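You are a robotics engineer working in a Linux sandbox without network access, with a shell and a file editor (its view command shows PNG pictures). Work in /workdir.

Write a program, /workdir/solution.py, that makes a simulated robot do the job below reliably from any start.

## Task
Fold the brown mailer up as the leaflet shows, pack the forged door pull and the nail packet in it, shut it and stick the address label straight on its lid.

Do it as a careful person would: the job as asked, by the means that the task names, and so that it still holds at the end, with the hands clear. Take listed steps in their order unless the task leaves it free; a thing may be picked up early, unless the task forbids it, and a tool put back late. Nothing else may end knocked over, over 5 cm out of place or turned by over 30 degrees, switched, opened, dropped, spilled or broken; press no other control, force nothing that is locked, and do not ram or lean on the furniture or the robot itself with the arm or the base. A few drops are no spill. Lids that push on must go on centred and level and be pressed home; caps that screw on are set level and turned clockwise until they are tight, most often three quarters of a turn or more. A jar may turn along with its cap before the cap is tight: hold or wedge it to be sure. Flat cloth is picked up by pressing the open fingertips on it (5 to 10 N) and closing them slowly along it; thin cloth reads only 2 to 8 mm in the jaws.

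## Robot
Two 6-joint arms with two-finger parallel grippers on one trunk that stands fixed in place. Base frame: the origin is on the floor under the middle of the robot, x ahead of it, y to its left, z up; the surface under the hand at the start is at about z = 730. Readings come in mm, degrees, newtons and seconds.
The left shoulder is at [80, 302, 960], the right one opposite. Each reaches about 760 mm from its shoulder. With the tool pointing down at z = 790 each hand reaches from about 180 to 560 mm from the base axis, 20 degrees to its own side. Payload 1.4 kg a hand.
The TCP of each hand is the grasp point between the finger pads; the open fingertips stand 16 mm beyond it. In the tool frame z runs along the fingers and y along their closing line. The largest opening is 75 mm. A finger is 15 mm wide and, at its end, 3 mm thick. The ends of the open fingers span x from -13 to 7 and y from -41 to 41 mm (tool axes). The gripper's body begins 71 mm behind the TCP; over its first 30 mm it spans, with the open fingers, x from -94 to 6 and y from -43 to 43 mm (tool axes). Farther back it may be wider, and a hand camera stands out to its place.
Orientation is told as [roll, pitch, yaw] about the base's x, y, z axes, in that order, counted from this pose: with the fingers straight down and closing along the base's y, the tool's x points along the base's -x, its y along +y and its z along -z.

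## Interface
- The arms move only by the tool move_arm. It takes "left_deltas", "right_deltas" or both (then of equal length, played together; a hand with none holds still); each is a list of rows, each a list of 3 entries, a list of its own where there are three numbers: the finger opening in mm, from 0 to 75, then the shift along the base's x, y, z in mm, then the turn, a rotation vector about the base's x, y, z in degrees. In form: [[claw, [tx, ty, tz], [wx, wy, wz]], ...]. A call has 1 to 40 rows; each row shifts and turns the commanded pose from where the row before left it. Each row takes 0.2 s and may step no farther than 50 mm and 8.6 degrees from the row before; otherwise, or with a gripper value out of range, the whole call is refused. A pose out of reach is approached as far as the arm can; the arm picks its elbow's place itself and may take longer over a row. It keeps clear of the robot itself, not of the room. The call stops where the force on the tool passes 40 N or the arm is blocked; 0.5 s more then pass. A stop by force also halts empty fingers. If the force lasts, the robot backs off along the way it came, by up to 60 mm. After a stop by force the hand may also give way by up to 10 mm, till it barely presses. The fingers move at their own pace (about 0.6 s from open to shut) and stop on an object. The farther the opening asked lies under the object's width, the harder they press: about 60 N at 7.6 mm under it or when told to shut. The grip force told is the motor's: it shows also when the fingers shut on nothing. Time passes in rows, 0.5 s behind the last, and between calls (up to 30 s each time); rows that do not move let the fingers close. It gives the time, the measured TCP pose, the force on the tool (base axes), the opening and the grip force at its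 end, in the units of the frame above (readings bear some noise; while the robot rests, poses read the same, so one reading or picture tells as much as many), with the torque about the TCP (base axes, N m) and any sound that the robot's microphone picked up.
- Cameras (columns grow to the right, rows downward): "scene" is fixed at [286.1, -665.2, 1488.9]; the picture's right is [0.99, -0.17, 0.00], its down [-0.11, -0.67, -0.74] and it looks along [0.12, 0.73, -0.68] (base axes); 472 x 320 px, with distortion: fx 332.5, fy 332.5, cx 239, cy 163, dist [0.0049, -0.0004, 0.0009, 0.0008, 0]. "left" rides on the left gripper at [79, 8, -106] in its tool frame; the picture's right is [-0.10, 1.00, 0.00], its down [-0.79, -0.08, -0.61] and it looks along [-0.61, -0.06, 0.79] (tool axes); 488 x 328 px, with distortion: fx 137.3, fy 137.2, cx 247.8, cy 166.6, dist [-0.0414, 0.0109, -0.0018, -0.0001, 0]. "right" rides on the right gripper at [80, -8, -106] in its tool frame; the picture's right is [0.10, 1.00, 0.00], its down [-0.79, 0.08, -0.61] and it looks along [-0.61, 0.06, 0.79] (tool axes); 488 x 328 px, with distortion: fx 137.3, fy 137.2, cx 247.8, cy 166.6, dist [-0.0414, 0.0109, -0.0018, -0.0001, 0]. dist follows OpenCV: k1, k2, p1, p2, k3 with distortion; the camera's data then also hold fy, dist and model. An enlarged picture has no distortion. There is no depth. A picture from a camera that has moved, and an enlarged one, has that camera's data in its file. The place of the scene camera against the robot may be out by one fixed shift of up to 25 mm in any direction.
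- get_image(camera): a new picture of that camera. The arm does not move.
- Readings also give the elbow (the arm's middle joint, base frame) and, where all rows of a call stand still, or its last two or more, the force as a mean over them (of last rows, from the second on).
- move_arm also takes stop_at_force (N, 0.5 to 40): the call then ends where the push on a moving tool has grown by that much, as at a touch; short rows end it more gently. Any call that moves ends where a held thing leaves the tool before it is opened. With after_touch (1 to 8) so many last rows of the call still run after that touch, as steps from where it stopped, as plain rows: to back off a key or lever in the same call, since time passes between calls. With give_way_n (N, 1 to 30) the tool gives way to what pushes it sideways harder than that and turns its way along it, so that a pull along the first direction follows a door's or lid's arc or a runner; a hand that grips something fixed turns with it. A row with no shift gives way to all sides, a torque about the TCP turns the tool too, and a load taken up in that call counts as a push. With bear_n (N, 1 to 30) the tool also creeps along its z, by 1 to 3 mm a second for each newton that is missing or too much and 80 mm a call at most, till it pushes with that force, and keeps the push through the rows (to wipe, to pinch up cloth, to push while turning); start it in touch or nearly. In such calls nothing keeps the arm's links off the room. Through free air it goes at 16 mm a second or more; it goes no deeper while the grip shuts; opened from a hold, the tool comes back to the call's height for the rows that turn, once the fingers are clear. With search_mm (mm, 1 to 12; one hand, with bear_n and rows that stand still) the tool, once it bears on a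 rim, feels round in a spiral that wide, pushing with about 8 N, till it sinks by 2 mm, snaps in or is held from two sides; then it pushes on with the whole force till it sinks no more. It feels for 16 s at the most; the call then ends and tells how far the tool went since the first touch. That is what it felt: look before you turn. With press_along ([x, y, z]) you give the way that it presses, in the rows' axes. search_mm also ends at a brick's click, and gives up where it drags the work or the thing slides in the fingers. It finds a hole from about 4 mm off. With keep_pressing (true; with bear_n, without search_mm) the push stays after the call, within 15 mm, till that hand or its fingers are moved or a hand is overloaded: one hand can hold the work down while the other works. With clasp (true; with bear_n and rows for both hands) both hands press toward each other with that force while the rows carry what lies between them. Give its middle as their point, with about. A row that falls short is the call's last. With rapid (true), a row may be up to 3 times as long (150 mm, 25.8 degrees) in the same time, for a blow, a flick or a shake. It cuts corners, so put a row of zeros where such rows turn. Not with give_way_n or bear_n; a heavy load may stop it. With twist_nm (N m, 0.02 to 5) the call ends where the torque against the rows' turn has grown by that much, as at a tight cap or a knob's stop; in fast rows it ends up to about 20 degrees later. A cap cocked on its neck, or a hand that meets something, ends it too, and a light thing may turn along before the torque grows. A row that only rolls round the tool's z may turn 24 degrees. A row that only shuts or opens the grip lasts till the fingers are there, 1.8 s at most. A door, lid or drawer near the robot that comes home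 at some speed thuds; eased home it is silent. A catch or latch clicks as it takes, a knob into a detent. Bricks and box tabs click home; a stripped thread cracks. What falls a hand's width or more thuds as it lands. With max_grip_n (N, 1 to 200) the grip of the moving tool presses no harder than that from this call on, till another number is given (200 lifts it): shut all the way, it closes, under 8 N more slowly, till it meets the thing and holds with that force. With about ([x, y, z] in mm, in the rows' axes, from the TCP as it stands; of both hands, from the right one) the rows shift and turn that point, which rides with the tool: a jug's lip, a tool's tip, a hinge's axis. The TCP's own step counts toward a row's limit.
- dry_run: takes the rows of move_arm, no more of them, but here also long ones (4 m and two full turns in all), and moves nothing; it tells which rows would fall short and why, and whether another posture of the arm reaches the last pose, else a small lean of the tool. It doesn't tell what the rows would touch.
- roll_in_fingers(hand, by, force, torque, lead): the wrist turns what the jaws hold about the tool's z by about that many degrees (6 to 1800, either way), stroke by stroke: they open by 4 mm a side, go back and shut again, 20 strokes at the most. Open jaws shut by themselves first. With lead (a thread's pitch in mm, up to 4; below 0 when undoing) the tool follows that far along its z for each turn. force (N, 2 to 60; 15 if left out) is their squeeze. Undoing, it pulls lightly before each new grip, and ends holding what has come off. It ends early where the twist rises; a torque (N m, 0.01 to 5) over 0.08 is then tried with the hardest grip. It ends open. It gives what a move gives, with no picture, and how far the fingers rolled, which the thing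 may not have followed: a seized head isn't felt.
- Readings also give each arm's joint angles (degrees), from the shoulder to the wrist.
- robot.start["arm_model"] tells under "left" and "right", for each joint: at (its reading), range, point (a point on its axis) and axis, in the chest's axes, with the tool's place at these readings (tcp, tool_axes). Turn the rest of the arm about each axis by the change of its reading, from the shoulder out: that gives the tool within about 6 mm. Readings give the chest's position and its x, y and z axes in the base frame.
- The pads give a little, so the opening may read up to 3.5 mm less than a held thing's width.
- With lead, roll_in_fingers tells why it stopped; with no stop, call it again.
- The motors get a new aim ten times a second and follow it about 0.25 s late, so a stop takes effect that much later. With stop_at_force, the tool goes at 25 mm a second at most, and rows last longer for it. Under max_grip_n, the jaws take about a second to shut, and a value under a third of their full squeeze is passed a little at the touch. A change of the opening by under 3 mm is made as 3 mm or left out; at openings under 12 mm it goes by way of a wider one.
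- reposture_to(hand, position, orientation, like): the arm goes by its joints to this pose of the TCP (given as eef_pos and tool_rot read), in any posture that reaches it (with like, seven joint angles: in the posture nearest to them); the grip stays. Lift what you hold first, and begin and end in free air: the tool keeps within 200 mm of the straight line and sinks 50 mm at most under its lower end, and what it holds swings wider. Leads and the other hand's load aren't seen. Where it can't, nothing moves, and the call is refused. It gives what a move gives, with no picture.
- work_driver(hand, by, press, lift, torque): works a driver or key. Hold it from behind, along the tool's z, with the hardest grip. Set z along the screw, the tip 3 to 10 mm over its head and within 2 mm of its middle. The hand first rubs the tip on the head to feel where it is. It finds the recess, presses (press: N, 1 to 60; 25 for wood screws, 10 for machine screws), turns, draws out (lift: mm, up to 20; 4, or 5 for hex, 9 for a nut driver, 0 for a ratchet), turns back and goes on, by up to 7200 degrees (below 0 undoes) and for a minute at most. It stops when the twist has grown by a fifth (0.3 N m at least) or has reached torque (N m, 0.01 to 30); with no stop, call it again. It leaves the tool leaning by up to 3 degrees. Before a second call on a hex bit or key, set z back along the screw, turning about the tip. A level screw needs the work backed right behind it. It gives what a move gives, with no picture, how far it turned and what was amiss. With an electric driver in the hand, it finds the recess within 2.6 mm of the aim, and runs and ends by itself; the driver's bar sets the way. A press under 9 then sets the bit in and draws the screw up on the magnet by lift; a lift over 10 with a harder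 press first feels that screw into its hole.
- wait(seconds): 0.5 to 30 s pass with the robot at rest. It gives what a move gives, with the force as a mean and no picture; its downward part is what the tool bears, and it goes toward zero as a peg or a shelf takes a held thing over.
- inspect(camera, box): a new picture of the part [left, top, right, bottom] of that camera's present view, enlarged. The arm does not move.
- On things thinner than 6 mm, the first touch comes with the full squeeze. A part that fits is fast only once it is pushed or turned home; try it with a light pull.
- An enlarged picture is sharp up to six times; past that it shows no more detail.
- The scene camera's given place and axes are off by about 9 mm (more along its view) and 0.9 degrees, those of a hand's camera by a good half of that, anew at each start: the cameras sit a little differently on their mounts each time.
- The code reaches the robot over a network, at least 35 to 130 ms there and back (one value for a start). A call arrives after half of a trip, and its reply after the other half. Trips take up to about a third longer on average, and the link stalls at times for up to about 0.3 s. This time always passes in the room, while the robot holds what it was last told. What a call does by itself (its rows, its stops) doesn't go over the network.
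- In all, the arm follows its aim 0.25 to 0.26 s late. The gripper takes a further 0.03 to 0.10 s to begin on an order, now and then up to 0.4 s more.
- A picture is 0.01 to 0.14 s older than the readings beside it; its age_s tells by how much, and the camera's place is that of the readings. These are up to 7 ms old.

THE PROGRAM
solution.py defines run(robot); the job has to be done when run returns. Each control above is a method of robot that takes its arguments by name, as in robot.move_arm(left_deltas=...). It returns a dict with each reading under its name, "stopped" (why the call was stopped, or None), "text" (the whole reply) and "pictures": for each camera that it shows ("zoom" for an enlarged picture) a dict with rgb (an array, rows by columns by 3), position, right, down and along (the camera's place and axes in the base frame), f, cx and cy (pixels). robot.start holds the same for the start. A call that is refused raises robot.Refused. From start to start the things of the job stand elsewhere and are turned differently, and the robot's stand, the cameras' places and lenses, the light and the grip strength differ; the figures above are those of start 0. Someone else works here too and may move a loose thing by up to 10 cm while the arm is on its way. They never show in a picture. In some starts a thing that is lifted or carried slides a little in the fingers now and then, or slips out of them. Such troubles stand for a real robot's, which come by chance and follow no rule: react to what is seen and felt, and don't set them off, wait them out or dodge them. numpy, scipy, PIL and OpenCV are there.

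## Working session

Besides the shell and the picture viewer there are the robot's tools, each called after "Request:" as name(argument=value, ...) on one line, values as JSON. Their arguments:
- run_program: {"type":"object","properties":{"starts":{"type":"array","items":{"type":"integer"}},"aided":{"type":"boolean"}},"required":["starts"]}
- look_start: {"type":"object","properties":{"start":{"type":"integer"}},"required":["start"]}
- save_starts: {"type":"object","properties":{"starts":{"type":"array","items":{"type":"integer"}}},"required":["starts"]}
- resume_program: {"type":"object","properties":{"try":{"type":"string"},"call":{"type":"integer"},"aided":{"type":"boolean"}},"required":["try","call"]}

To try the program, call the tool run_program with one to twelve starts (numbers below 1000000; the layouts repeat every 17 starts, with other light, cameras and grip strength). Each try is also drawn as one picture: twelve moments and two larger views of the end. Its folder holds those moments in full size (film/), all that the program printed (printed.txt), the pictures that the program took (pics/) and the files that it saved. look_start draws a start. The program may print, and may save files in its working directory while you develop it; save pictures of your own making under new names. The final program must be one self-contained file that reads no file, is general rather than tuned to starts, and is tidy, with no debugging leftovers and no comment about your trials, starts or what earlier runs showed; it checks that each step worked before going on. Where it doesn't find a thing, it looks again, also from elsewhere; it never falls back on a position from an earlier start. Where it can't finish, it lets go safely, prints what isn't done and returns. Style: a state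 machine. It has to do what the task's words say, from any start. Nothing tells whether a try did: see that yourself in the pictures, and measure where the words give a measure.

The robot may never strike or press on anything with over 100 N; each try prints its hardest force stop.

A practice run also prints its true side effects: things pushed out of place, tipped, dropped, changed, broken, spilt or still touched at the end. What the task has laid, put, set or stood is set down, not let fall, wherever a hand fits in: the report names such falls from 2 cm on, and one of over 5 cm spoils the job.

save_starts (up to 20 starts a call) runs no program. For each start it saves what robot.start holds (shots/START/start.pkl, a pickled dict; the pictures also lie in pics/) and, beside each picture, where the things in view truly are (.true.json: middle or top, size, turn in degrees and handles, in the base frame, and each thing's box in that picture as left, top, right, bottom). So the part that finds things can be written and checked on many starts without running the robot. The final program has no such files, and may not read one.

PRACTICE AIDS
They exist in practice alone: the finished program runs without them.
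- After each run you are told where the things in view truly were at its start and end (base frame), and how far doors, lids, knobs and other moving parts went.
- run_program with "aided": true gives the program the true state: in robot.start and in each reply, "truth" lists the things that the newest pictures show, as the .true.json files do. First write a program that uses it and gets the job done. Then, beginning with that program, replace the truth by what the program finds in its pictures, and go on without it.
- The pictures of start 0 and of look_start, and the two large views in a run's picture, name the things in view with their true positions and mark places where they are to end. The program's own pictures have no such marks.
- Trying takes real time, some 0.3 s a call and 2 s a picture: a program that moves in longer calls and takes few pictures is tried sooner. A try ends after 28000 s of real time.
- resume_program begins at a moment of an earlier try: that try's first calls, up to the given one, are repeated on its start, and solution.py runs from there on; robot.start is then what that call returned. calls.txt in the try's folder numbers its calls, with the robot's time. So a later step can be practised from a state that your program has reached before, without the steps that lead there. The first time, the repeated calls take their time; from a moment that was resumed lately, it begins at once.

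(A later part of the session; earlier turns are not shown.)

```bash
cd /workdir; cat src/i_poses.py src/j_plan.py src/k_track.py
```

```text
# ---------------------------------------------------------------- poses of the hands on the mailer

# All of them take the mailer's place P. On a side, they are given for +x; the place's mirror gives the other.

def arc(hinge, sense, radius, angle, off=0.0):
    """The point (across, up) that lies `off` the outer face of a panel, which is raised by `angle` about its hinge."""
    return (hinge + sense * (radius * cos(angle) + off * sin(angle)),
            CARD / 2 + radius * sin(angle) - off * cos(angle))


def poke(P, y, z, lean, push=0, x=0):
    """Shut fingers on the middle line, leaning along it."""
    return P.goal((x, y, z), lean=(0, lean), push=(0, 0, -push))


def tuck_edge(P, y, z, lean, claw, push=ZERO):
    """The outer one of the open fingers at the tuck flap's edge."""
    return P.goal((0, y, z), lean=(0, lean), claw=claw, finger=(0, 1), push=push)


def lid_raised(P, angle, length, pull=0):
    """The grip on the tuck flap that holds the back wall and the lid stretched out at this angle."""
    end = max(45, angle + 5)
    return P.goal((0, 54 + 153 * cos(angle) + length * cos(end), CARD / 2 + 153 * sin(angle) + length * sin(end)),
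                  lean=(0, 90 - end), push=(0, pull * cos(angle), pull * sin(angle)))


def on_wall(P, sense, radius, angle, lean, x=0):
    """Shut fingers on the outer face of the front (-1) or back (1) wall."""
    return poke(P, *arc(54 * sense, sense, radius, angle, 3.5), sense * lean, x=x)


def clamp(P, z=14, claw=0, push=0, wall=90, x=-40, lean=-25, cam=180):
    """The jaws astride the front wall, z up from its hinge."""
    return P.goal((x + (z - 14) * tan(lean), -54 - z * cos(wall), z), lean=(lean, wall - 90), cam=cam, claw=claw,
                  push=(0, 0, -push))


def on_ear(P, wall, stand, angle, radius=38):
    """Shut fingers on the outer face of an ear, whose wall stands at `stand` degrees."""
    sense, height = (-1, 14) if wall == 'front' else (1, np.interp(angle, (10, 90, 145), (20, 15, 8)))
    at = folded(wall + ' ear+', (85 + radius, sense * (54 + height), -4), {wall: stand, wall + ' ear+': angle})
    return by_ear(P, wall, at)


def by_ear(P, wall, at):
    return P.goal(at, lean=(40, -22), cam=-120) if wall == 'front' else P.goal(at, lean=(32, -20), cam=-150)


def on_side(P, x, z, lean, claw=0, toward=-24):
    """The inner finger on a side flap."""
    return P.goal((x, -14, z), lean=(lean, toward), cam=-90, claw=claw, finger=(-1, 0))


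def astride_side(P, z, claw, push=0):
    return P.goal((85, -10, z), lean=(np.interp(z, (25, 65), (0, 20)), -22), cam=-90, claw=claw, push=(0, 0, -push))


def on_side_top(P, z, push=0):
    return P.goal((81, -3, z), lean=(32, -8), claw=40, push=(0, 0, -push))


def with_lid(P, goal, lid):
    """A goal that is given for an upright lid, with the lid leaning forward by `lid` degrees."""
    return P.swung(goal, (0, 54, 52.3), (1, 0, 0), lid)


def wing_grip(P, lid, wing, claw, out=0):
    goal = P.goal((99 + out, 54, 112), lean=(38, 0), claw=claw)
    return with_lid(P, P.swung(goal, (77.3, 54, 0), (0, 0, -1), wing), lid)


def wing_clip(P, lid, x, claw, behind):
    """The jaws astride both the lid and its folded wing."""
    return with_lid(P, P.goal((x, 54 + behind - claw / 2, 114), lean=(40, 0), claw=claw), lid)


def tuck_grip(P, lid, tuck, claw, out=0, aside=0):
    goal = P.goal((30 + aside + out * sin(40), 54, 175 + out * cos(40)), lean=(40, 0), claw=claw)
    return with_lid(P, P.swung(goal, (0, 54, 156.8), (1, 0, 0), tuck), lid)


def on_tuck(P, lid, tuck, off=0, lean=35):
    """Open jaws over the fold between lid and tuck flap: one finger on the flap's face, the other on the lid."""
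    angles, claw = {'back': 90, 'lid': lid, 'tuck': tuck}, 38
    near = folded('tuck', (0, 233.5, -CARD / 2 - off), angles)
    far = folded('lid', grid([0], np.arange(150, 210), [-5]), angles)
    rise = (far[abs(norm(far - near) - claw).argmin()] - near)[2]
    tilt = max(10, np.degrees(np.arcsin(np.clip(rise / claw, 0, 1)))) if lid > 56 else 10
    return P.goal(near, lean=(lean, -tilt), claw=claw, finger=(0, -1))


def on_lid(P, lid, push=0):
    return P.goal(folded('lid', (0, 172, -5), {'back': 90, 'lid': lid}), lean=(30, -18), claw=50, finger=(0, 1),
                  push=(0, 0, -push))


def backstop(P, y, z, push=0):
    """Shut fingers on the table behind the back wall."""
    return P.goal((10, y, z), lean=(-35, 10), cam=180, push=(0, 0, -push))


# The farthest poses of each stage, in pairs that are taken together: of the hand that works, and of the other.

def wall_poses(P):
    hold = poke(P, 5, 2, -20)
    return [(hold, tuck_edge(P, 262, 0, 10, 36)), (hold, tuck_edge(P, 262, 7, 38, 50)), (hold, lid_raised(P, 90, 20)),
            (hold, tuck_edge(P, 238, 6, 45, 50)), (hold, poke(P, 200, 50, 52)), (hold, poke(P, 100, 14, 55)),
            (hold, tuck_edge(P, 150, 200, 25, 50)), (hold, tuck_edge(P, 190, 190, 10, 36)),
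            (poke(P, -130, 30, -50, x=24), poke(P, 170, 90, 10)), (poke(P, -115, 7, -50, x=24), poke(P, 170, 3, 10)),
            (on_wall(P, -1, 43, 160, 22, 24), poke(P, 15, 2, 40, x=24)),
            (poke(P, -58, 0, -32), on_wall(P, 1, 43, 160, 22))]


def side_poses(P):
    work = [on_ear(P, wall, 90, angle) for wall in ('front', 'back') for angle in (-50, 45, 145)]
    work += [on_side(P, 215, 45, 45, 0, -12), on_side(P, 205, 12, 50, 0, -12), on_side(P, 172, 10, 55, 0, -12),
             on_side(P, 92, 85, 50), on_side(P, 60, 18, 0, 50), astride_side(P, 25, 40), astride_side(P, 68, 40),
             on_side_top(P, 55)]
    return [(goal, clamp(P, 80 if k == 0 else 14)) for k, goal in enumerate(work)]


def wing_poses(P):
    work = [wing_grip(P, 0, 0, 44, 60), *[wing_grip(P, -4, wing, 0) for wing in (0, 60, 118)],
            wing_grip(P, -4, 68, 24, 36), wing_clip(P, 0, 44, 28, 2), wing_clip(P, 0, 135, 40, 9)]
    return [(goal, clamp(P, 28)) for goal in work]


def tuck_poses(P):
    work = [tuck_grip(P, 0, 0, 44, aside=90), tuck_grip(P, 0, 0, 0), tuck_grip(P, -15, 95, 0),
            tuck_grip(P, -10, 55, 24, 60)]
    return [(goal, clamp(P, 28)) for goal in work]


def shut_poses(P):
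    return [(on_tuck(P, -8, 55, 25, 25), clamp(P, 100, x=-160)), (on_tuck(P, 52, 74), backstop(P, 85, 40)),
            (on_tuck(P, 60, 114), backstop(P, 66, 0)), (on_lid(P, 90), backstop(P, 66, 0))]


# ---------------------------------------------------------------- where to work

# A stage's poses, the yaw that suits it, and the hand that works, with the place's mirror at 1.
Stage = namedtuple('Stage', 'poses yaw hand')
STAGES = {'walls': Stage(wall_poses, -180, 'left'), 'side': Stage(side_poses, -90, 'right'),
          'wing': Stage(wing_poses, -90, 'right'), 'tuck': Stage(tuck_poses, -90, 'right'),
          'shut': Stage(shut_poses, -90, 'right')}


def hands_of(stage, mirror):
    hand = STAGES[stage].hand
    return (hand, OTHER[hand])[::mirror]


def carried(places, points):
    """Points given for the mailer at the origin, with the mailer at each of these places (x, y, yaw)."""
    return points @ inverse(Rz(places[..., 2])) + places[..., None, :] * [1, 1, 0]


def poses_at(places, goals):
    return (carried(places, np.array([goal.tcp() for goal in goals])),
            Rz(places[:, None, 2]) @ np.array([goal.R for goal in goals]))


def posture(arm, p, R, claw=40):
    """The leeway that an arm has from its limits and from the trunk in these poses, and the balls that cover it."""
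    q, room = arm.solve(p, R)
    read = 2 * q - arm.bent(q, arm.errors)
    balls = arm.cover(read, claw)
    trunk = (np.maximum(balls[..., 0] - 165, balls[..., 2] - 960) - RADII).min(-1)
    return np.minimum(np.minimum(room, arm.room(read)) - 3, trunk / 2), arm.cover(q, claw)


def apart(balls, others):
    return (norm(balls[..., :, None, :] - others[..., None, :, :]) - RADII[:, None] - RADII).min((-1, -2))


def clearance(tree, points, radii=0):
    return (tree.query(points, distance_upper_bound=85)[0].clip(0, 85) - radii).min(-1)


def rim_of(shape):
    return placed(np.r_[0, 0, 0, shape[3:]], RIM_PANEL[::3], RIM[::3])


def assess(rig, stage, mirror, shape, places, trees):
    """The arms' least leeway through a stage at each place, and how far it all keeps from each tree's points."""
    pairs = STAGES[stage].poses(Place(ZERO, 0, mirror))
    leeways, balls = zip(*[posture(rig.arms[hand], *poses_at(places, goals))
                           for hand, goals in zip(hands_of(stage, mirror), zip(*pairs))])
    rim = carried(places, rim_of(shape))
    return (np.min(leeways, (0, 2)), apart(*balls).min(1),
            [np.minimum(clearance(tree, rim), clearance(tree, np.concatenate(balls, 1), RADII).min(1)) for tree in trees])


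class Bench:
    """What stands on the bench, and where there is room to work."""

    def __init__(self, rig, views, places):
        self.rig, self.places, self.edge = rig, places, near_edge(views)
        self.furniture = furniture(views, places['label'])

    def fixed(self):
        return np.r_[self.furniture, outline_of('label', self.places['label'])]

    def loose(self):
        return {name: outline_of(name, place) for name, place in self.places.items() if name != 'label'}

    def points(self, without=None):
        return np.concatenate([self.fixed(), *[points for name, points in self.loose().items() if name != without]])

    def stations(self, stage, mirror, shape):
        """Places for a stage, the present one first; the merit of each; and which loose things are in its way."""
        fixed, loose = cKDTree(self.fixed()), self.loose()
        usual = vec(380, 40, STAGES[stage].yaw if mirror > 0 else 180 - STAGES[stage].yaw)
        places = usual + grid(np.arange(-60, 81, 20), np.arange(-180, 281, 20), span(48, 8))
        pairs = STAGES[stage].poses(Place(ZERO, 0, mirror))
        for hand, goals in zip(hands_of(stage, mirror), zip(*pairs)):
            places = places[self.rig.arms[hand].solve(*poses_at(places, goals))[1].min(1) > 2]
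        places = np.r_[[shape[:3]], places[clearance(fixed, carried(places, rim_of(shape))) > 8]]
        leeway, gap, (free, *others) = assess(self.rig, stage, mirror, shape, places,
                                              [fixed, *map(cKDTree, loose.values())])
        blocked = {name: room < 12 for name, room in zip(loose, others)}
        footing = carried(places, grid((-60, 60), (-54, 54), [0]))[..., 0].min(1) - self.edge + 5
        odd = np.hypot(norm((places - usual)[:, :2]) / 60, wrap(places - usual)[:, 2] / 12)
        far = np.hypot(norm((places - shape[:3])[:, :2]) / 150, wrap(places - shape[:3])[:, 2] / 45)
        merit = np.min([leeway, (free - 8) / 2, footing], 0).clip(None, 10) + gap.clip(None, 8) / 2 - odd - far
        return places, merit - 3 * sum(blocked.values()), blocked

    def way(self, shape, end):
        """Two straight legs that take the mailer to a place, and the loose things that lie in their way."""
        start, rim = shape[:3], rim_of(shape)
        fixed, loose = cKDTree(self.fixed()), {name: cKDTree(points) for name, points in self.loose().items()}
        detours = grid(span(125, 25), span(175, 25), span(45, 15))
        vias = between(start, end).mean(0) + detours[np.argsort(norm(detours * (1, 1, 3)))]
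        least = min(12, clearance(fixed, carried(np.stack([start, end]), rim)).min() - 3)
        vias = vias[(vias[:, 0] > max(self.edge + 40, 270)) & (clearance(fixed, carried(vias, rim)) > least)]
        ways = []
        for via in [end, *vias[:150]]:
            legs = between(start, via), between(via, end)
            swept = carried(np.concatenate(legs), rim)
            if clearance(fixed, swept).min() > least:
                ways.append((legs, [name for name, tree in loose.items() if clearance(tree, swept[2:]).min() < 9]))
                if not ways[-1][1] or len(ways) > 25:
                    break
        if not ways:
            raise Trouble('no way to move the mailer')
        return min(ways, key=lambda way: len(way[1]))

    def parking(self, name, swept):
        """A place to the side for a loose thing, away from these points."""
        side = np.sign(self.places[name].xy[1])
        places = grid(np.arange(self.edge + 90, 520, 20), side * np.arange(400, 561, 20), [0])
        outline = carried(places, outline_of(name, Place(ZERO, 0))[::5])
        room = np.minimum(clearance(cKDTree(self.points(without=name)), outline), clearance(cKDTree(swept), outline))
        return Place(places[(room + abs(places[:, 1]) / 8 - abs(places[:, 0] - 360) / 30).argmax()], 0)


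def between(start, end):
    """Places along the straight way from one to another."""
    step = np.r_[(end - start)[:2], wrap(end[2] - start[2])]
    return start + np.linspace(0, 1, int(norm(step / (12, 12, 3))) + 2)[:, None] * step


# ---------------------------------------------------------------- keeping track of the mailer

class Tracker:
    """The mailer's shape as it was last seen."""

    def __init__(self, eyes):
        self.eyes, self.shape = eyes, eyes.flat()

    def look(self, expected, slide=8):
        views = [self.eyes.take(camera) for camera in (*HANDS, 'scene')]
        self.shape = self.estimate(views, expected, slide)
        return views

    def points(self):
        return placed(self.shape, FACE_PANEL, FACE)
```

```bash
cd /workdir; cat src/x_hands.py
```

```text
# ---------------------------------------------------------------- what all steps share

# Where a hand looks from at first: x, y (toward its own side), height, lean ahead and aside, and camera side.
SURVEY = [(330, 170, 290, -20, 0, 180), (400, 330, 290, -15, 0, 100), (360, 300, 160, -35, 45, -135),
          (360, 240, 130, -10, 30, -90), (380, 60, 160, -20, 50, -120), (280, -40, 240, -40, 20, -165),
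          (420, -40, 130, -50, -20, -165), (380, 80, 130, -5, -15, 120), (440, 20, 160, -15, 50, 30),
          (260, 100, 160, 25, 55, 135), (330, 480, 220, -10, 0, 120)]
REST = (340, 520, 230, -10, 15, 120)
# Small panels far from the middle, by which the flat blank is dragged.
DRAG_POINTS = np.r_[both((110, 80), (110, -80), (170, 0), (98, 168), (30, 232), (50, -80)), [(0, -78)]]
# For each thing to pack: its y in the box, the fingertips' height on it, the opening, its width in the jaws, and
# the hand's lean across it.
Packing = namedtuple('Packing', 'y height claw width tilt')
PACKING = {'pull': Packing(25, 13, 40, 9.3, -9), 'packet': Packing(-16, 4, 58, 35.7, 0)}


def aloft(hand, x, y, z, ahead, aside, cam):
    return Place(ZERO, 0).goal((x, SIDE[hand] * y, z), (ahead, SIDE[hand] * aside), SIDE[hand] * cam, 75)


class Worker:
    """Looks, lets go, and moves the mailer and the loose things about. `mirror` tells the side that is worked on."""

    def __init__(self, robot):
        self.rig = Rig(robot)
        self.eyes = Eyes(self.rig)
        self.bench = self.tracker = None
        self.mirror, self.packed, self.views = 1, [], []
        self.posts = {hand: (None, ZERO) for hand in HANDS}

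    def hinge(self, name):
        return name.replace('*', '+' if self.mirror > 0 else '-')

    def angle(self, name):
        return self.tracker.shape[AT[self.hinge(name)]]

    def lid_lean(self):
        return self.angle('back') + self.angle('lid') - 90

    def place(self):
        return Place(self.tracker.shape, self.tracker.shape[2], self.mirror)

    def look(self, expected=(), slide=8):
        """Sees how the mailer stands. `expected` names the hinges that have moved, with their likely angles."""
        self.views = self.tracker.look({self.hinge(name): angle for name, angle in dict(expected).items()}, slide)
        self.map_obstacles()
        return self.place()

    def map_obstacles(self, without=None):
        self.rig.obstacles = cKDTree(np.r_[self.bench.points(without), self.tracker.points()])

    def watch(self, expected=(), slide=8):
        """Takes both hands back to where they see the whole mailer, and looks."""
        for name, angle in dict(expected).items():
            self.tracker.shape[AT[self.hinge(name)]] = angle
        self.map_obstacles()
        points = self.tracker.points()
        middle = (points.min(0) + points.max(0)) / 2
        far = 215 + 0.55 * norm(points - middle).max()
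        for hand in sorted(HANDS, key=lambda h: SIDE[h] * self.rig.tip(h)[1]):
            goal, target = self.posts[hand]
            if goal is not self.rig.goal[hand] or norm(target - middle) > 25:
                self.face(hand, middle, far, 115 * SIDE[hand])
                self.posts[hand] = self.rig.goal[hand], middle
        return self.look(expected, slide)

    def face(self, hand, *sight):
        """Takes an idle hand to where it sees a point."""
        try:
            self.rig.travel(hand, self.eyes.vantage(hand, *sight))
        except Trouble:
            self.retire(OTHER[hand])
            self.rig.travel(hand, self.eyes.vantage(hand, *sight))

    def let_go(self, hand):
        """Opens a hand a little and draws it back the way it points."""
        rig = self.rig
        rig.command[hand] = rig.read(hand)
        p, R = rig.pose(hand)
        here = Goal(p, R, min(75, rig.width(hand) + 18), ZERO, ZERO)
        rig.go(hand, here, here, max_grip_n=200)
        if rig.gaps(hand, rig.joints(hand)[None], here.claw)[0, 1:4].min() < 0:
            rig.go(hand, here.shifted(-45 * R[:, 2] + 15 * UP), speed=12)
        rig.cargo[hand] = np.zeros((0, 3))

    def station(self, stage, *mirrors):
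        """Brings the mailer to a place that suits a stage; gives the hand that works and the other."""
        for attempt in range(12):
            self.watch(slide=25 if attempt else 8)
            shape = self.tracker.shape
            options = [(mirror, *self.bench.stations(stage, mirror, shape)) for mirror in mirrors]
            self.mirror, places, merit, blocked = max(options, key=lambda option: option[2].max())
            mirrors = [self.mirror]
            best = merit.argmax() if merit[0] < merit.max() - 2 - 0.3 * attempt else 0
            legs, in_way = self.bench.way(shape, places[best]) if best else ([places[:1]], [])
            in_way += [name for name in blocked if blocked[name][best]]
            if in_way:
                swept = carried(np.concatenate(legs), rim_of(shape)).reshape(-1, 3)
                self.transfer(in_way[0], lambda: self.bench.parking(in_way[0], swept))
            elif best:
                path = legs[0] if norm((legs[0][-1] - legs[0][0]) / (12, 12, 3)) > 1 else legs[1]
                (self.carry if self.angle('front') > 45 else self.drag)(path)
            else:
                return hands_of(stage, self.mirror)
        raise Trouble('the mailer does not get to its place')

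    def drag(self, path):
        """Slides the flat blank along as much of a path as two fingertips can take it."""
        rig = self.rig
        points = carried(path, np.c_[DRAG_POINTS, np.full(len(DRAG_POINTS), TABLE + 2)])
        things, axes, leeway, balls = cKDTree(self.bench.points()), {}, {}, {}
        for hand, arm in rig.arms.items():
            axes[hand] = Rz(azimuth(arm.shoulder - points)) @ Place(ZERO, 0).goal(ZERO, lean=(4, 0)).R
            leeway[hand], balls[hand] = posture(arm, points - axes[hand] @ vec(1, 0, 16), axes[hand], 0)
            leeway[hand] = np.min([leeway[hand] - 5, clearance(things, balls[hand], RADII) - 6,
                                   points[..., 0] - self.bench.edge - 5], 0)
        spread = norm(DRAG_POINTS[:, None] - DRAG_POINTS)
        worst = np.minimum.accumulate(np.minimum(np.minimum(leeway['left'][:, :, None], leeway['right'][:, None]),
                                                 apart(balls['left'][:, :, None], balls['right'][:, None]) - 4))
        count = (worst > 0).sum(0) * (spread > 150)
        pair = np.unravel_index((count + worst[-1].clip(0, 10) / 20 + spread.clip(0, 270) / 300).argmax(), count.shape)
        if count[pair] < 2:
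            raise Trouble('no hold on the blank')
        ways = {h: [Goal(p, R, 0, vec(1, 0, 16), ZERO) for p, R in zip(points[:count[pair], k], axes[h][:, k])]
                for h, k in zip(HANDS, pair)}
        self.approach({h: way[0].shifted(50 * UP) for h, way in ways.items()})
        rig.move({h: [way[0].shifted(10 * UP)] for h, way in ways.items()})
        rig.move({h: [way[0]._replace(push=-18 * UP)] for h, way in ways.items()}, speed=4)
        rig.move({h: [b._replace(push=10 * unit(b.p - a.p) - 18 * UP) for a, b in zip(way, way[1:])]
                  for h, way in ways.items()}, speed=10)
        rig.move({h: [way[-1].shifted(z * UP) for z in (6, 50)] for h, way in ways.items()})
        self.tracker.shape[:3] = path[0] + 0.88 * (path[count[pair] - 1] - path[0])

    def carry(self, path):
        """Takes the box by its front wall along as much of a path as one hand can."""
        rig, things = self.rig, cKDTree(self.bench.points())
        z, claw = (28, 34) if self.packed else (14, 44)
        grips = [dict(x=x, lean=lean, cam=cam, wall=self.angle('front'))
                 for x in (0, -30, 30) for lean in (10, -10, 25, -25) for cam in (0, 180)]
        origin, choices = Place(ZERO, 0), []
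        for hand, arm in rig.arms.items():
            low, high = ([posture(arm, *poses_at(path, [clamp(origin, height, **grip) for grip in grips]))
                          for height in (z, 85)])
            leeway = np.minimum(low[0], clearance(things, low[1], RADII) - 8)
            worst = np.minimum(np.minimum.accumulate(leeway), np.minimum(high[0], high[0][0]))
            choices += [(k + min(worst[k, g], 12) / 13 - g / 300, hand, grips[g], k) for k, g in np.argwhere(worst > 2)]
        _, hand, grip, last = max(choices, key=lambda choice: choice[0], default=(0, None, None, 0))
        if not last:
            raise Trouble('no hold on the box')
        places = [Place(place, place[2]) for place in path[:last + 1]]
        self.retire(OTHER[hand])
        self.take_wall(hand, places[0], z, claw, **grip)
        rig.go(hand, *[clamp(P, z, **grip).shifted(3 * UP) for P in places], clamp(places[-1], z, **grip),
               speed=15, spin=5)
        self.tracker.shape[:3] = path[last]
        self.leave_wall(hand, places[-1], z, claw, **grip)

    def approach(self, goals):
        """Takes one idle hand or both to their goals. The other hand makes room if need be."""
        def room(hand):
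            end = self.rig.arms[hand].solve(*self.rig.arms[hand].reading(goals[hand]))[0]
            return self.rig.gaps(hand, end[None], goals[hand].claw)[0, -1]

        for hand in sorted(goals, key=room, reverse=True):
            if room(hand) < 0 and self.rig.goal[OTHER[hand]] is not goals.get(OTHER[hand]):
                self.retire(OTHER[hand])
            self.rig.travel(hand, goals[hand])

    def retire(self, hand):
        self.rig.travel(hand, aloft(hand, *REST))

    def take_wall(self, hand, P, z, claw, **grip):
        self.approach({hand: clamp(P, 85, claw, **grip)})
        self.rig.go(hand, clamp(P, 62, claw, **grip))
        self.rig.go(hand, clamp(P, z, claw, **grip), speed=12)
        if not 1 < self.rig.grip(hand, 0) < 6:
            raise Trouble('the front wall is not in the jaws')

    def leave_wall(self, hand, P, z, claw, **grip):
        self.rig.go(hand, clamp(P, z, **grip), speed=5)
        self.rig.grip(hand, claw - 4)
        self.rig.go(hand, clamp(P, 85, claw - 4, **grip))

    def spot(self, name):
        """Finds a loose thing anew from close by, first where it was and then all about."""
        last = self.bench.places[name]
        hand = 'left' if last.xy[1] > 0 else 'right'
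        for far, reach, sides in ((200, 150, (150, 100)), (360, 330, (170, 90, 130))):
            views = []
            for side in sides:
                target = last.origin + THINGS[name].high[2] * UP
                self.face(hand, target, far, side * SIDE[hand], 68)
                views.append(self.eyes.take(hand))
            place = seek(views, name, last.xy, (reach, reach))
            if place:
                self.bench.places[name], last = place, place
                self.map_obstacles()
                if far < 300:
                    return hand, place
        raise Trouble(f'the {name} is not where it was')

    def transfer(self, name, where, floor=0):
        """Picks a loose thing up and sets it down at the place that `where` gives."""
        rig, (_, height, claw, width, tilt) = self.rig, PACKING[name]
        hand, source = self.spot(name)
        self.retire(OTHER[hand])
        self.map_obstacles(without=name)
        target = where()
        options = [(Place(source.xy, source.yaw + flip), dict(lean=(lean, tilt), cam=cam))
                   for flip in (0, 180) for cam in (0, 180) for lean in range(-30, 31, 10)]
        goals = [P.goal((0, 0, height + z), **grip) for at, grip in options for P in (at, target) for z in (0, 85)]
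        leeway, balls = posture(rig.arms[hand], np.array([g.tcp() for g in goals]), np.array([g.R for g in goals]), claw)
        room = np.minimum(leeway, clearance(rig.obstacles, balls[:, 10:], RADII[10:])).reshape(-1, 4).min(1)
        source, grip = options[(room.clip(None, 12) - [abs(grip['lean'][0]) / 10 for _, grip in options]).argmax()]
        rig.travel(hand, source.goal((0, 0, 75), claw=75, **grip))
        again = seek([self.eyes.take(hand)], name, source.xy, (110, 110))
        if again and norm(again.xy - source.xy) > 12:
            self.bench.places[name] = again
            raise Trouble(f'the {name} has been moved')
        rig.go(hand, source.goal((0, 0, 42), claw=claw, **grip))
        rig.go(hand, source.goal((0, 0, height), claw=claw, **grip), speed=10)
        if abs(rig.grip(hand, 0) - width) > 4:
            raise Trouble(f'the {name} is not in the jaws')
        held = rig.goal[hand]
        rig.cargo[hand] = (outline_of(name, source)[::4] - held.tcp()) @ held.R
        rig.go(hand, held.shifted(72 * UP), speed=15)
        down = target.goal((0, 0, height + floor), **grip)
        rig.travel(hand, down.shifted(72 * UP))
        self.eyes.take(hand), self.eyes.take(OTHER[hand])
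        rig.go(hand, down.shifted(10 * UP), speed=10)
        rig.go(hand, down.shifted(-1.5 * UP), speed=3)
        if abs(rig.width(hand) - width) > 4:
            raise Trouble(f'the {name} has slipped out of the jaws')
        rig.cargo[hand] = np.zeros((0, 3))
        self.bench.places[name] = target
        rig.grip(hand, width + 14)
        rig.go(hand, down.shifted(75 * UP)._replace(claw=width + 14))
```

```bash
cd /workdir; cat src/y_job.py; cat dev/h.py
```

```text
# ---------------------------------------------------------------- the job

class Job(Worker):
    """The state machine. Each state looks first, does what is left of its step, checks it and names the next."""

    FIRST = 'survey'

    def survey(self):
        rig, eyes, views = self.rig, self.eyes, []
        unseen = grid(np.arange(150, 800, 20), span(600, 20), [0])
        unseen[:, 2] = TABLE + np.maximum(np.where(unseen[:, 1] < -40, 80, 35), 2 * (unseen[:, 0] - 540)).clip(0, 330)
        rig.obstacles = cKDTree(unseen)
        rig.travel('right', aloft('right', *SURVEY[1]))
        for hand in HANDS:
            for pose in SURVEY:
                rig.travel(hand, aloft(hand, *pose))
                views.append(eyes.take(hand))
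        if not eyes.calibrate([*views, eyes.take('scene')], 3):
            raise Trouble('the flat blank is not found')
        views = [eyes.locate(view) for view in views]
        places = {name: seek(views, name, (440, 0), (270, 600)) for name in THINGS}
        for name, place in places.items():
            if not place:
                raise Trouble(f'the {name} is not found')
        self.bench, self.tracker = Bench(rig, views, places), Tracker(eyes)
        return 'curl_lid'

    def curl_lid(self):
        """Lifts the tuck flap's edge by friction. The set that this leaves in the lid lets the blank be rocked."""
        rig, (front, back) = self.rig, self.station('walls', 1, -1)
        P = self.place()
        self.approach({front: poke(P, 5, 50, -25), back: tuck_edge(P, 263, 50, 10, 36)})
        P = self.look()
        rig.move({front: [poke(P, 5, 9, -25)], back: [tuck_edge(P, 262, 12, 10, 36)]})
        rig.go(front, poke(P, 5, 3, -25), poke(P, 5, 2, -25, 20), speed=5)
        depth = rig.touch(back, tuck_edge(P, 260, 0, 10, 36), 6)
        log('depth', depth, 'tip', P.local(rig.tip(back)), P.local(rig.tip(front)))
        rig.go(back, tuck_edge(P, 253, -depth, 10, 36, (0, -12, 0)), speed=4)
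        angles = np.outer((3, 6, 9, 12, 16, 20, 24, 28, 32, 35), (1, 1.73, 1.93))
        lengths = vec(51, 104.5, 43.8)
        rig.go(back, *[tuck_edge(P, 54 + lengths @ cos(a), CARD / 2 + lengths @ sin(a), 10, 36,
                                 (0, -11 * cos(a[2]), -11 * sin(a[2]))) for a in angles], speed=8)
        rig.wait(2)
        rig.go(back, tuck_edge(P, 190, 190, 10, 36), tuck_edge(P, 240, 190, 20, 36), speed=20)
        rig.go(front, poke(P, 0, 45, -25))
        self.watch({'back': 6, 'lid': 8})
        if folded('tuck', (0, 253, 0), self.angles())[2] < 12:
            raise Trouble('the lid has not lifted')
        return 'front_wall'

    def angles(self):
        return dict(zip(NAMES[1:], self.tracker.shape[3:]))

    def front_wall(self):
        rig, (front, back) = self.rig, hands_of('walls', self.mirror)
        P = self.watch()
        if self.angle('front') < 45:
            self.approach({front: poke(P, -130, 40, -50, x=24), back: poke(P, 170, 80, 10)})
            rig.go(back, poke(P, 170, 3, 10), poke(P, 170, 3, 10, 8), speed=12)
            rig.go(front, poke(P, -115, 7, -50, x=24), poke(P, -78, 7, -50, x=24), speed=10)
            rig.go(back, poke(P, 170, 50, 10), poke(P, 22, 60, 40, x=24), speed=20)
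            rig.go(back, poke(P, 22, 3, 40, x=24), poke(P, 22, 2, 40, 25, x=24), speed=8)
            P = self.look({'front': 25})
            if self.angle('front') < 10:
                raise Trouble('no finger has got under the front wall')
            rig.follow(front, [on_wall(P, -1, 36, angle, 45, 24) for angle in (45, 60, 75)])
        else:
            self.approach({front: poke(P, -95, 60, -45, x=24), back: poke(P, 22, 60, 40, x=24)})
            rig.go(back, poke(P, 22, 3, 40, x=24), poke(P, 22, 2, 40, 25, x=24), speed=8)
            rig.go(front, on_wall(P, -1, 40, self.angle('front') - 15, 45, 24))
        P = self.crease(front, 'front', 24)
        rig.go(front, on_wall(P, -1, 42, 140, 25, 24), on_wall(P, -1, 42, 115, 35, 24), poke(P, -70, 50, -45, x=24),
               poke(P, -90, 80, -45, x=24), speed=10)
        rig.go(back, poke(P, 25, 20, 40, x=24), poke(P, 90, 110, 40, x=24))
        self.watch({'front': 90})
        if self.angle('front') < 84:
            raise Trouble('the front wall does not stay upright')
        return 'raise_lid'

    def crease(self, hand, wall, x):
        """Folds a long wall far over and holds it there, so that it springs back to upright."""
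        sense, P = 1 if wall == 'back' else -1, self.place()
        self.rig.follow(hand, [on_wall(P, sense, *step, x) for step in (
            (40, 90, 45), (41, 105, 42), (43, 120, 35), (43, 132, 28), (43, 140, 24))], limit=22, again=1)
        P = self.look({wall: 138})
        self.rig.follow(hand, [on_wall(P, sense, 43, angle, 23, x) for angle in (140, 148, 156, 162, 164, 164)],
                        speed=4, limit=25, every=1, pause=1.5, onward=True)
        self.rig.wait(8)
        return P

    def raise_lid(self):
        """Pulls the lid and the back wall up by the tuck flap, which gives the back wall's fold a first set."""
        rig, (front, back) = self.rig, hands_of('walls', self.mirror)
        P = self.watch()
        self.approach({front: poke(P, 5, 80, -20), back: tuck_edge(P, 268, 70, 35, 50)})
        rig.move({front: [poke(P, 5, 9, -20)], back: [tuck_edge(P, 266, 30, 35, 50)]})
        rig.go(front, poke(P, 5, 3, -20), poke(P, 5, 2, -20, 28), speed=5)
        rig.go(back, tuck_edge(P, 262, 7, 38, 50), tuck_edge(P, 238, 6, 45, 50), speed=10)
        rig.goal[back] = rig.goal[back]._replace(tip=vec(1, 0, 16))
        if not 1 < rig.grip(back, 0) < 6:
            raise Trouble('the tuck flap is not in the jaws')
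        length = norm(P.local(rig.tip(back))[1:] - (208, 16))
        rig.go(back, *[lid_raised(P, angle, length, 12) for angle in (12, *range(20, 91, 10))], speed=12)
        rig.wait(3)
        rig.go(back, lid_raised(P, 70, length))
        rig.grip(back, 50)
        rig.go(back, tuck_edge(P, 150, 200, 25, 50))
        rig.go(front, poke(P, 2, 15, -20), poke(P, -20, 80, -24))
        self.watch({'back': 40, 'lid': 5})
        if self.angle('back') < 22:
            raise Trouble('the back wall has not risen')
        return 'back_wall'

    def back_wall(self):
        rig, (front, back) = self.rig, hands_of('walls', self.mirror)
        P = self.watch()
        self.approach({front: poke(P, 5, 80, -20), back: poke(P, 215, 70, 50)})
        rig.go(front, poke(P, 5, 9, -20))
        rig.go(front, poke(P, 5, 3, -20), poke(P, 5, 2, -20, 28), speed=5)
        rig.go(back, poke(P, 160, 25, 55), poke(P, 100, 14, 55), speed=20)
        rig.follow(back, [on_wall(P, 1, 36, angle, 55) for angle in (40, 55, 70, 85)])
        rig.follow(back, [on_wall(P, 1, 40, *step) for step in ((100, 50), (112, 48), (124, 45), (134, 42))],
                   limit=22, again=1)
        rig.wait(4)
        rig.go(back, *[on_wall(P, 1, 40, *step) for step in ((110, 48), (85, 50), (58, 52))], speed=12)
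        rig.go(front, poke(P, 2, 15, -22), poke(P, -22, 75, -28), poke(P, -75, 75, -30), speed=20)
        P = self.look({'back': 72, 'lid': -8})
        rig.go(front, poke(P, -75, 30, -32), poke(P, -60, 9, -32), speed=20)
        rig.go(front, poke(P, -58, 0, -32), poke(P, -58, -1, -32, 20), speed=5)
        P = self.crease(back, 'back', 0)
        rig.go(back, *[on_wall(P, 1, *step) for step in ((42, 145, 25), (40, 125, 40), (38, 105, 50))],
               poke(P, 80, 35, 50), speed=10)
        rig.move({back: [poke(P, 130, 30, 55), poke(P, 170, 45, 52)],
                  front: [poke(P, -64, 10, -32), poke(P, -90, 50, -30)]}, speed=20)
        self.watch({'back': 90, 'lid': -10}, 15)
        if self.angle('back') < 83:
            raise Trouble('the back wall does not stay upright')
        self.mirror = -1
        return 'ears'

    def hold_box(self, hand, z=14, claw=44, push=12):
        """Takes the front wall, sets it upright and holds the box down by it."""
        P = self.place()
        self.take_wall(hand, P, z, claw, wall=self.angle('front'))
        self.rig.go(hand, clamp(P, z, wall=91), clamp(P, z, push=push, wall=91), speed=5, spin=3)
        return self.look({'front': 90})

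    def ears(self):
        rig, (work, hold) = self.rig, self.station('side', self.mirror)
        P = self.hold_box(hold)
        for wall, sense in (('front', -1), ('back', 1)):
            stand, start = self.angle(wall), self.angle(wall + ' ear*') - 22
            if start > 55:
                continue
            ear = lambda angle, radius=38: on_ear(P, wall, stand, angle, radius)
            if sense < 0:
                rig.travel(work, ear(start).shifted(70 * UP))
            else:
                rig.travel(work, by_ear(P, wall, (175, 60, 90)))
                rig.go(work, ear(start + 15, 75).shifted(8 * UP), ear(start, 55))
            rig.go(work, ear(start))
            rig.follow(work, [ear(angle) for angle in [*np.arange(start + 25, 50, 22), 65, 85]], every=3)
            rig.follow(work, [ear(angle) for angle in (100, 115, 130, 145)], again=1)
            rig.wait(9)
            rig.go(work, *[ear(angle) for angle in (120, 100, 75, 55)], by_ear(P, wall, (140, 25 * sense, 25)), speed=12)
            rig.go(work, by_ear(P, wall, (165, 25 * sense, 110)))
            P = self.look({wall + ' ear*': 85})
        self.leave_wall(hold, P, 14, 44)
        self.watch()
        if min(self.angle('front ear*'), self.angle('back ear*')) < 70:
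            raise Trouble('an ear does not stay in')
        return 'side_wall'

    def side_wall(self):
        rig, (work, hold) = self.rig, self.station('side', self.mirror)
        P = self.hold_box(hold)
        rig.travel(work, on_side(P, 215, 45, 45, 0, -12))
        rig.go(hold, clamp(P, wall=86, lean=-33).shifted(22 * UP), speed=10)
        rig.go(work, on_side(P, 205, 12, 50, 0, -12), on_side(P, 172, 10, 55, 0, -12), speed=10)
        rig.go(hold, clamp(P, wall=91), clamp(P, push=15, wall=91), speed=6, spin=3)
        P = self.look({'outer*': 8, 'top*': 4, 'inner*': 4})
        rig.follow(work, [on_side(P, *arc(88.2, 1, 84, angle, 4), 50) for angle in (20, 35, 50, 65, 78, 90)])

        def over(angle, lean):
            return on_side(P, 86 - 30 * sin(angle) + 4 * cos(angle), 54 + 30 * cos(angle) + 2 * sin(angle), lean, 54)

        rig.go(work, over(0, 45), speed=4)
        rig.follow(work, [over(*step) for step in ((20, 42), (40, 38), (60, 34), (80, 30))])
        rig.follow(work, [over(95, 24), over(110, 18)])
        rig.go(work, on_side(P, 56, 34, 8, 54), on_side(P, 60, 18, 0, 50), speed=4)
        P = self.look({'outer*': 90, 'top*': 70, 'inner*': 85})
        clicks = rig.clicks
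        rig.go(work, astride_side(P, 11, 32), speed=3)
        rig.go(work, astride_side(P, 10, 22), astride_side(P, 13, 0), astride_side(P, 15, 0), speed=2)
        rig.wait(8)
        rig.go(work, astride_side(P, 14, 0), speed=1, max_grip_n=8)
        rig.wait(1)
        for z, push in ((11, 10), (8, 15), (6, 18)):
            rig.go(work, astride_side(P, z, 0, push), speed=1)
        rig.go(work, astride_side(P, 7, 0), speed=1, max_grip_n=3)
        rig.wait(1)
        rig.grip(work, 40)
        rig.go(work, astride_side(P, 25, 40), astride_side(P, 68, 40), speed=10, max_grip_n=200)
        log('clicks', rig.clicks - clicks)
        rig.go(work, on_side_top(P, 75))
        rig.go(work, on_side_top(P, 61), speed=5)
        rig.go(work, on_side_top(P, 56, 6), on_side_top(P, 55, 14), on_side_top(P, 55, 22), speed=2)
        rig.go(work, on_side_top(P, 80), speed=10)
        self.leave_wall(hold, P, 14, 44)
        self.watch({'outer*': 90, 'top*': 88, 'inner*': 92, 'front ear*': 90, 'back ear*': 90, 'front': 90, 'back': 90})
        if rig.clicks == clicks:
            raise Trouble('the side wall has not clicked home')
        self.mirror = -self.mirror
        return 'ears' if self.mirror > 0 else 'pack'

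    def pack(self):
        name = next(name for name in PACKING if name not in self.packed)
        self.station('wing', self.mirror)
        self.transfer(name, lambda: Place(self.place().world((0, PACKING[name].y, 0)), self.place().yaw), CARD)
        del self.bench.places[name]
        self.packed.append(name)
        return 'pack' if len(self.packed) < len(PACKING) else 'wing'

    def wing(self):
        rig, (work, hold) = self.rig, self.station('wing', self.mirror)
        P = self.hold_box(hold, 28, 34, 10)
        lid, wing = self.lid_lean(), self.angle('wing*')
        if wing < 45:
            rig.travel(work, wing_grip(P, lid, wing, 44, 60))
            rig.go(work, wing_grip(P, lid, wing, 44), speed=12)
            if not 1 < rig.grip(work, 0) < 6:
                raise Trouble('the wing is not in the jaws')
            rig.go(work, *[wing_grip(P, -4, angle, 0) for angle in (20, 40, 60, 80, 100, 118)], speed=10)
            rig.wait(5)
            rig.go(work, *[wing_grip(P, -4, angle, 0) for angle in (100, 80, 68)], speed=10)
            rig.grip(work, 24)
            rig.go(work, wing_grip(P, -4, 68, 24, 36), speed=15)
            P = self.look({'wing*': 65, 'lid': -4})
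            lid = self.lid_lean()
            rig.go(work, wing_clip(P, lid, 135, 36, 9))
        else:
            rig.travel(work, wing_clip(P, lid, 135, 36, 9))
        rig.go(work, wing_clip(P, lid, 100, 36, 9), wing_clip(P, lid, 72, 36, 9), speed=8)
        rig.go(work, wing_clip(P, lid, 66, 28, 2), wing_clip(P, lid, 46, 26, 2), speed=5)
        rig.go(work, wing_clip(P, lid, 44, 12, 2), speed=2)
        rig.wait(4)
        rig.go(work, *[wing_clip(P, lid, *step) for step in ((44, 28, 4), (70, 34, 7), (135, 40, 9))], speed=8)
        self.leave_wall(hold, P, 28, 34)
        self.watch({'wing*': 95, 'lid': lid})
        if self.angle('wing*') < 88:
            raise Trouble('a wing does not stay in')
        self.mirror = -self.mirror
        return 'wing' if self.mirror > 0 else 'tuck'

    def tuck(self):
        rig, (work, hold) = self.rig, self.station('tuck', 1, -1)
        P = self.hold_box(hold, 28, 34, 10)
        lid, tuck = self.lid_lean(), self.angle('tuck')
        rig.travel(work, tuck_grip(P, lid, tuck, 44, aside=90))
        rig.go(work, tuck_grip(P, lid, tuck, 44), speed=12)
        if not 1 < rig.grip(work, 0) < 6:
            raise Trouble('the tuck flap is not in the jaws')
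        rig.go(work, *[tuck_grip(P, *step, 0) for step in ((-8, 30), (-12, 60), (-14, 80), (-15, 95))], speed=10)
        rig.wait(6)
        rig.go(work, tuck_grip(P, -12, 75, 0), tuck_grip(P, -10, 55, 0), speed=10)
        rig.grip(work, 24)
        rig.go(work, tuck_grip(P, -10, 55, 24, 60), speed=15)
        self.leave_wall(hold, P, 28, 34)
        self.watch({'tuck': 55, 'lid': -8})
        if self.angle('tuck') < 42:
            raise Trouble('the tuck flap does not stay bent')
        return 'shut'

    def shut(self):
        rig, (work, hold) = self.rig, self.station('shut', 1, -1)
        P, lid, tuck = self.place(), self.lid_lean(), self.angle('tuck')
        rig.travel(work, on_tuck(P, lid, tuck, 25, 25))
        rig.go(work, on_tuck(P, lid, tuck, 4, 25), speed=8)
        rig.follow(work, [on_tuck(P, *step, 4) for step in ((5, 57), (18, 59), (30, 61), (40, 64))], speed=10)
        rig.follow(work, [on_tuck(P, 48, 68, 3), on_tuck(P, 52, 74, 3)])
        P = self.look({'lid': 52, 'tuck': 72})
        rig.travel(hold, backstop(P, 90, 45))
        rig.go(hold, backstop(P, 70, 9))
        rig.go(hold, backstop(P, 66, 0), backstop(P, 66, -1, 20), speed=5)
        rig.follow(work, [on_tuck(P, *step) for step in ((55, 84), (57, 94), (58, 102))], speed=5, again=1)
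        P = self.look({'lid': 58, 'tuck': 98}, 12)
        rig.follow(work, [on_tuck(P, 59, 106), on_tuck(P, 60, 114)], speed=5, limit=30, again=2)
        P = self.look({'lid': 60, 'tuck': 112})
        bias = rig.goal[work].p - on_tuck(P, 60, 114).p
        rig.go(work, *[on_tuck(P, *step).shifted(bias) for step in ((65, 114), (70, 112), (74, 110))], speed=3)
        rig.go(work, *[on_lid(P, *step) for step in ((76, 3), (82, 5), (90, 6), (90, 14))], speed=3)
        rig.go(hold, backstop(P, 75, 10), backstop(P, 90, 50), speed=20)
        rig.wait(8)
        rig.go(work, on_lid(P, 70), on_lid(P, 70).shifted(30 * UP))
        self.watch({'lid': 90, 'tuck': 90, 'wing+': 90, 'wing-': 90})
        if self.angle('lid') < 85:
            raise Trouble('the lid does not stay shut')
        return 'done'

    def step(self, state):
        return getattr(self, state)()


# ================= dev harness (not part of the final program) =================
import pickle, traceback, os, time
HOOK = True
np.set_printoptions(precision=1, suppress=True, linewidth=200)
class Pk(pickle.Pickler):
    def persistent_id(s, o):
        if isinstance(o, Spy): return '@'
        if isinstance(o, type) and globals().get(o.__name__) is o: return o.__name__
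class Unpk(pickle.Unpickler):
    spy = None
    def persistent_load(s, k): return s.spy if k == '@' else globals()[k]
def short(name): return name.replace('brown mailer ', '')
class Spy:
    def __init__(s, robot):
        s.r = robot; s.start = robot.start; s.Refused = robot.Refused; s.n = 0; s.truth = {}; s.log = []; s.looks = []; s.truth0 = None; s.last = robot.start; s.tag = ''; s.note(robot.start); s.out = open('trace.txt', 'w')
    def note(s, r):
        for t in r.get('truth', []): s.truth[short(t['name'])] = t
        if s.tag in ('', 'survey'): s.truth0 = s.truth.get('brown mailer')
    def __getattr__(s, name):
        f = getattr(s.r, name)
        def call(**k):
            s.n += 1; r = f(**k)
            if r.get('pictures'):
                s.note(r); s.log.append(dict(n=s.n, tag=s.tag, cam=k.get('camera'), pic=list(r['pictures'].values())[0], truth=r.get('truth'), all=dict(s.truth), state={a: b for a, b in s.last.items() if a not in ('pictures', 'truth', 'text', 'arm_model')}))
            elif 't' in r:
                s.last = r; fr = [f for f in traceback.extract_stack() if f.filename == traceback.extract_stack()[-1].filename and JOB0 < f.lineno < JOB1]
                print(s.n, f"{r['t']:.0f}s", name, '/'.join(f'{f.name}:{f.lineno - JOB0}' for f in fr[-2:]), *[f"{h[0]}F{np.round(r[h + '_wrist_force']).astype(int)} g{r[h + '_gripper_width']}" for h in HANDS], r.get('heard', ''), r['stopped'] or '', file=s.out, flush=True)
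            return r
        return call
def log(*a): print(*a, file=SPY.out, flush=True)
TRUE = {'front': 'front wall', 'back': 'back wall', 'lid': 'lid', 'tuck': 'tuck flap'}
for mark, sd in (('+', 'right'), ('-', 'left')): TRUE.update({k + mark: f'{sd} {v}' for k, v in {'front ear': 'front ear', 'back ear': 'back ear', 'wing': 'lid wing', 'outer': 'outer wall', 'top': 'wall top', 'inner': 'inner wall'}.items()})
def true_shape(T, gauge):
    A, B = gauge; t = T['brown mailer']
    return np.r_[B.world(A.local(t['centre']))[:2], wrap(t['yaw'] + B.yaw - A.yaw), [T.get(TRUE[n], {}).get('now', 0) for n in NAMES[1:]]]
def brief(shape): return f'({shape[0]:.0f},{shape[1]:.0f},{shape[2]:.0f}) ' + ' '.join(f"{''.join(w[0] for w in n.split())}{n[-1] if n[-1] in '+-' else n[1]}{shape[AT[n]]:.0f}" for n in NAMES[1:] if abs(shape[AT[n]]) > 2.5)
REAL = getattr(Tracker, 'estimate', None)
def estimate(self, views, expected, slide):
    if not hasattr(self, 'gauge'): t = SPY.truth0; self.gauge = Place(t['centre'], t['yaw']), Place(self.eyes.flat(), self.eyes.flat()[2])
    true = true_shape(SPY.truth, self.gauge); fr = [f for f in traceback.extract_stack() if JOB0 < f.lineno < JOB1 and f.filename == traceback.extract_stack()[-1].filename]
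    SPY.looks.append(dict(n=SPY.n, where='/'.join(f'{f.name}:{f.lineno - JOB0}' for f in fr[1:-1]), before=self.shape.copy(), expected=expected, slide=slide, true=true, tilt=SPY.truth['brown mailer']['tilt'], unknowns=self.eyes.unknowns, wood=self.eyes.wood, loads=[v.load for v in views]))
    got = true if TRUTH else REAL(self, views, expected, slide); miss = np.r_[(got - true)[:2], wrap(got - true)[2:]]
    log(f'#{SPY.n}', fr[-2].name, brief(true), '' if TRUTH else 'ERR ' + brief(miss)); return got
if HOOK: Tracker.estimate = estimate
def save(job, state):
    with open(f'ck_{SPY.n}.pkl', 'wb') as f: Pk(f).dump(dict(job=job, state=state, n=SPY.n, truth=SPY.truth, start={k: v for k, v in SPY.start.items() if k != 'truth'}))
    log(f'== {state} @{SPY.n} cpu {time.process_time() - T0:.0f}')
def load(path, spy=None):
    with open(path, 'rb') as f: u = Unpk(f); u.spy = spy; return u.load()
def run(robot):
    global SPY, T0
    SPY = spy = Spy(robot); T0 = time.process_time(); w0 = time.time(); state = None
    try:
        if RESUME:
            ck = load(f'/workdir/runs/{RESUME[0]}/ck_{RESUME[1]}.pkl', spy); job, state = ck['job'], ck['state']
            spy.n, spy.truth, spy.start = ck['n'], ck['truth'], ck['start']; spy.tag = state; spy.truth0 = ck['truth']['brown mailer']; spy.last = job.rig.state
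            for f in os.listdir(f'/workdir/runs/{RESUME[0]}'):
                if f.startswith('ck_') and int(f[3:-4]) <= spy.n: open(f, 'wb').write(open(f'/workdir/runs/{RESUME[0]}/{f}', 'rb').read())
        else:
            job = Job(spy); state = job.FIRST
        while state and state not in (STOP, 'done'):
            save(job, state); spy.tag = state; state = job.step(state)
        save(job, state)
    except Exception as e:
        t = ''.join(traceback.format_exception(e)[-3:]) if not isinstance(e, Trouble) else f'TROUBLE #{spy.n} {state}: {e} {[(f.name, f.lineno - JOB0) for f in traceback.extract_tb(e.__traceback__) if JOB0 < f.lineno < JOB1]}'
        print(t); log(t)
    finally:
        print(f'{state} @{spy.n} cpu {time.process_time() - T0:.0f} wall {time.time() - w0:.0f}'); pickle.dump(spy.log, open('log.pkl', 'wb')); pickle.dump(spy.looks, open('looks.pkl', 'wb'))
```

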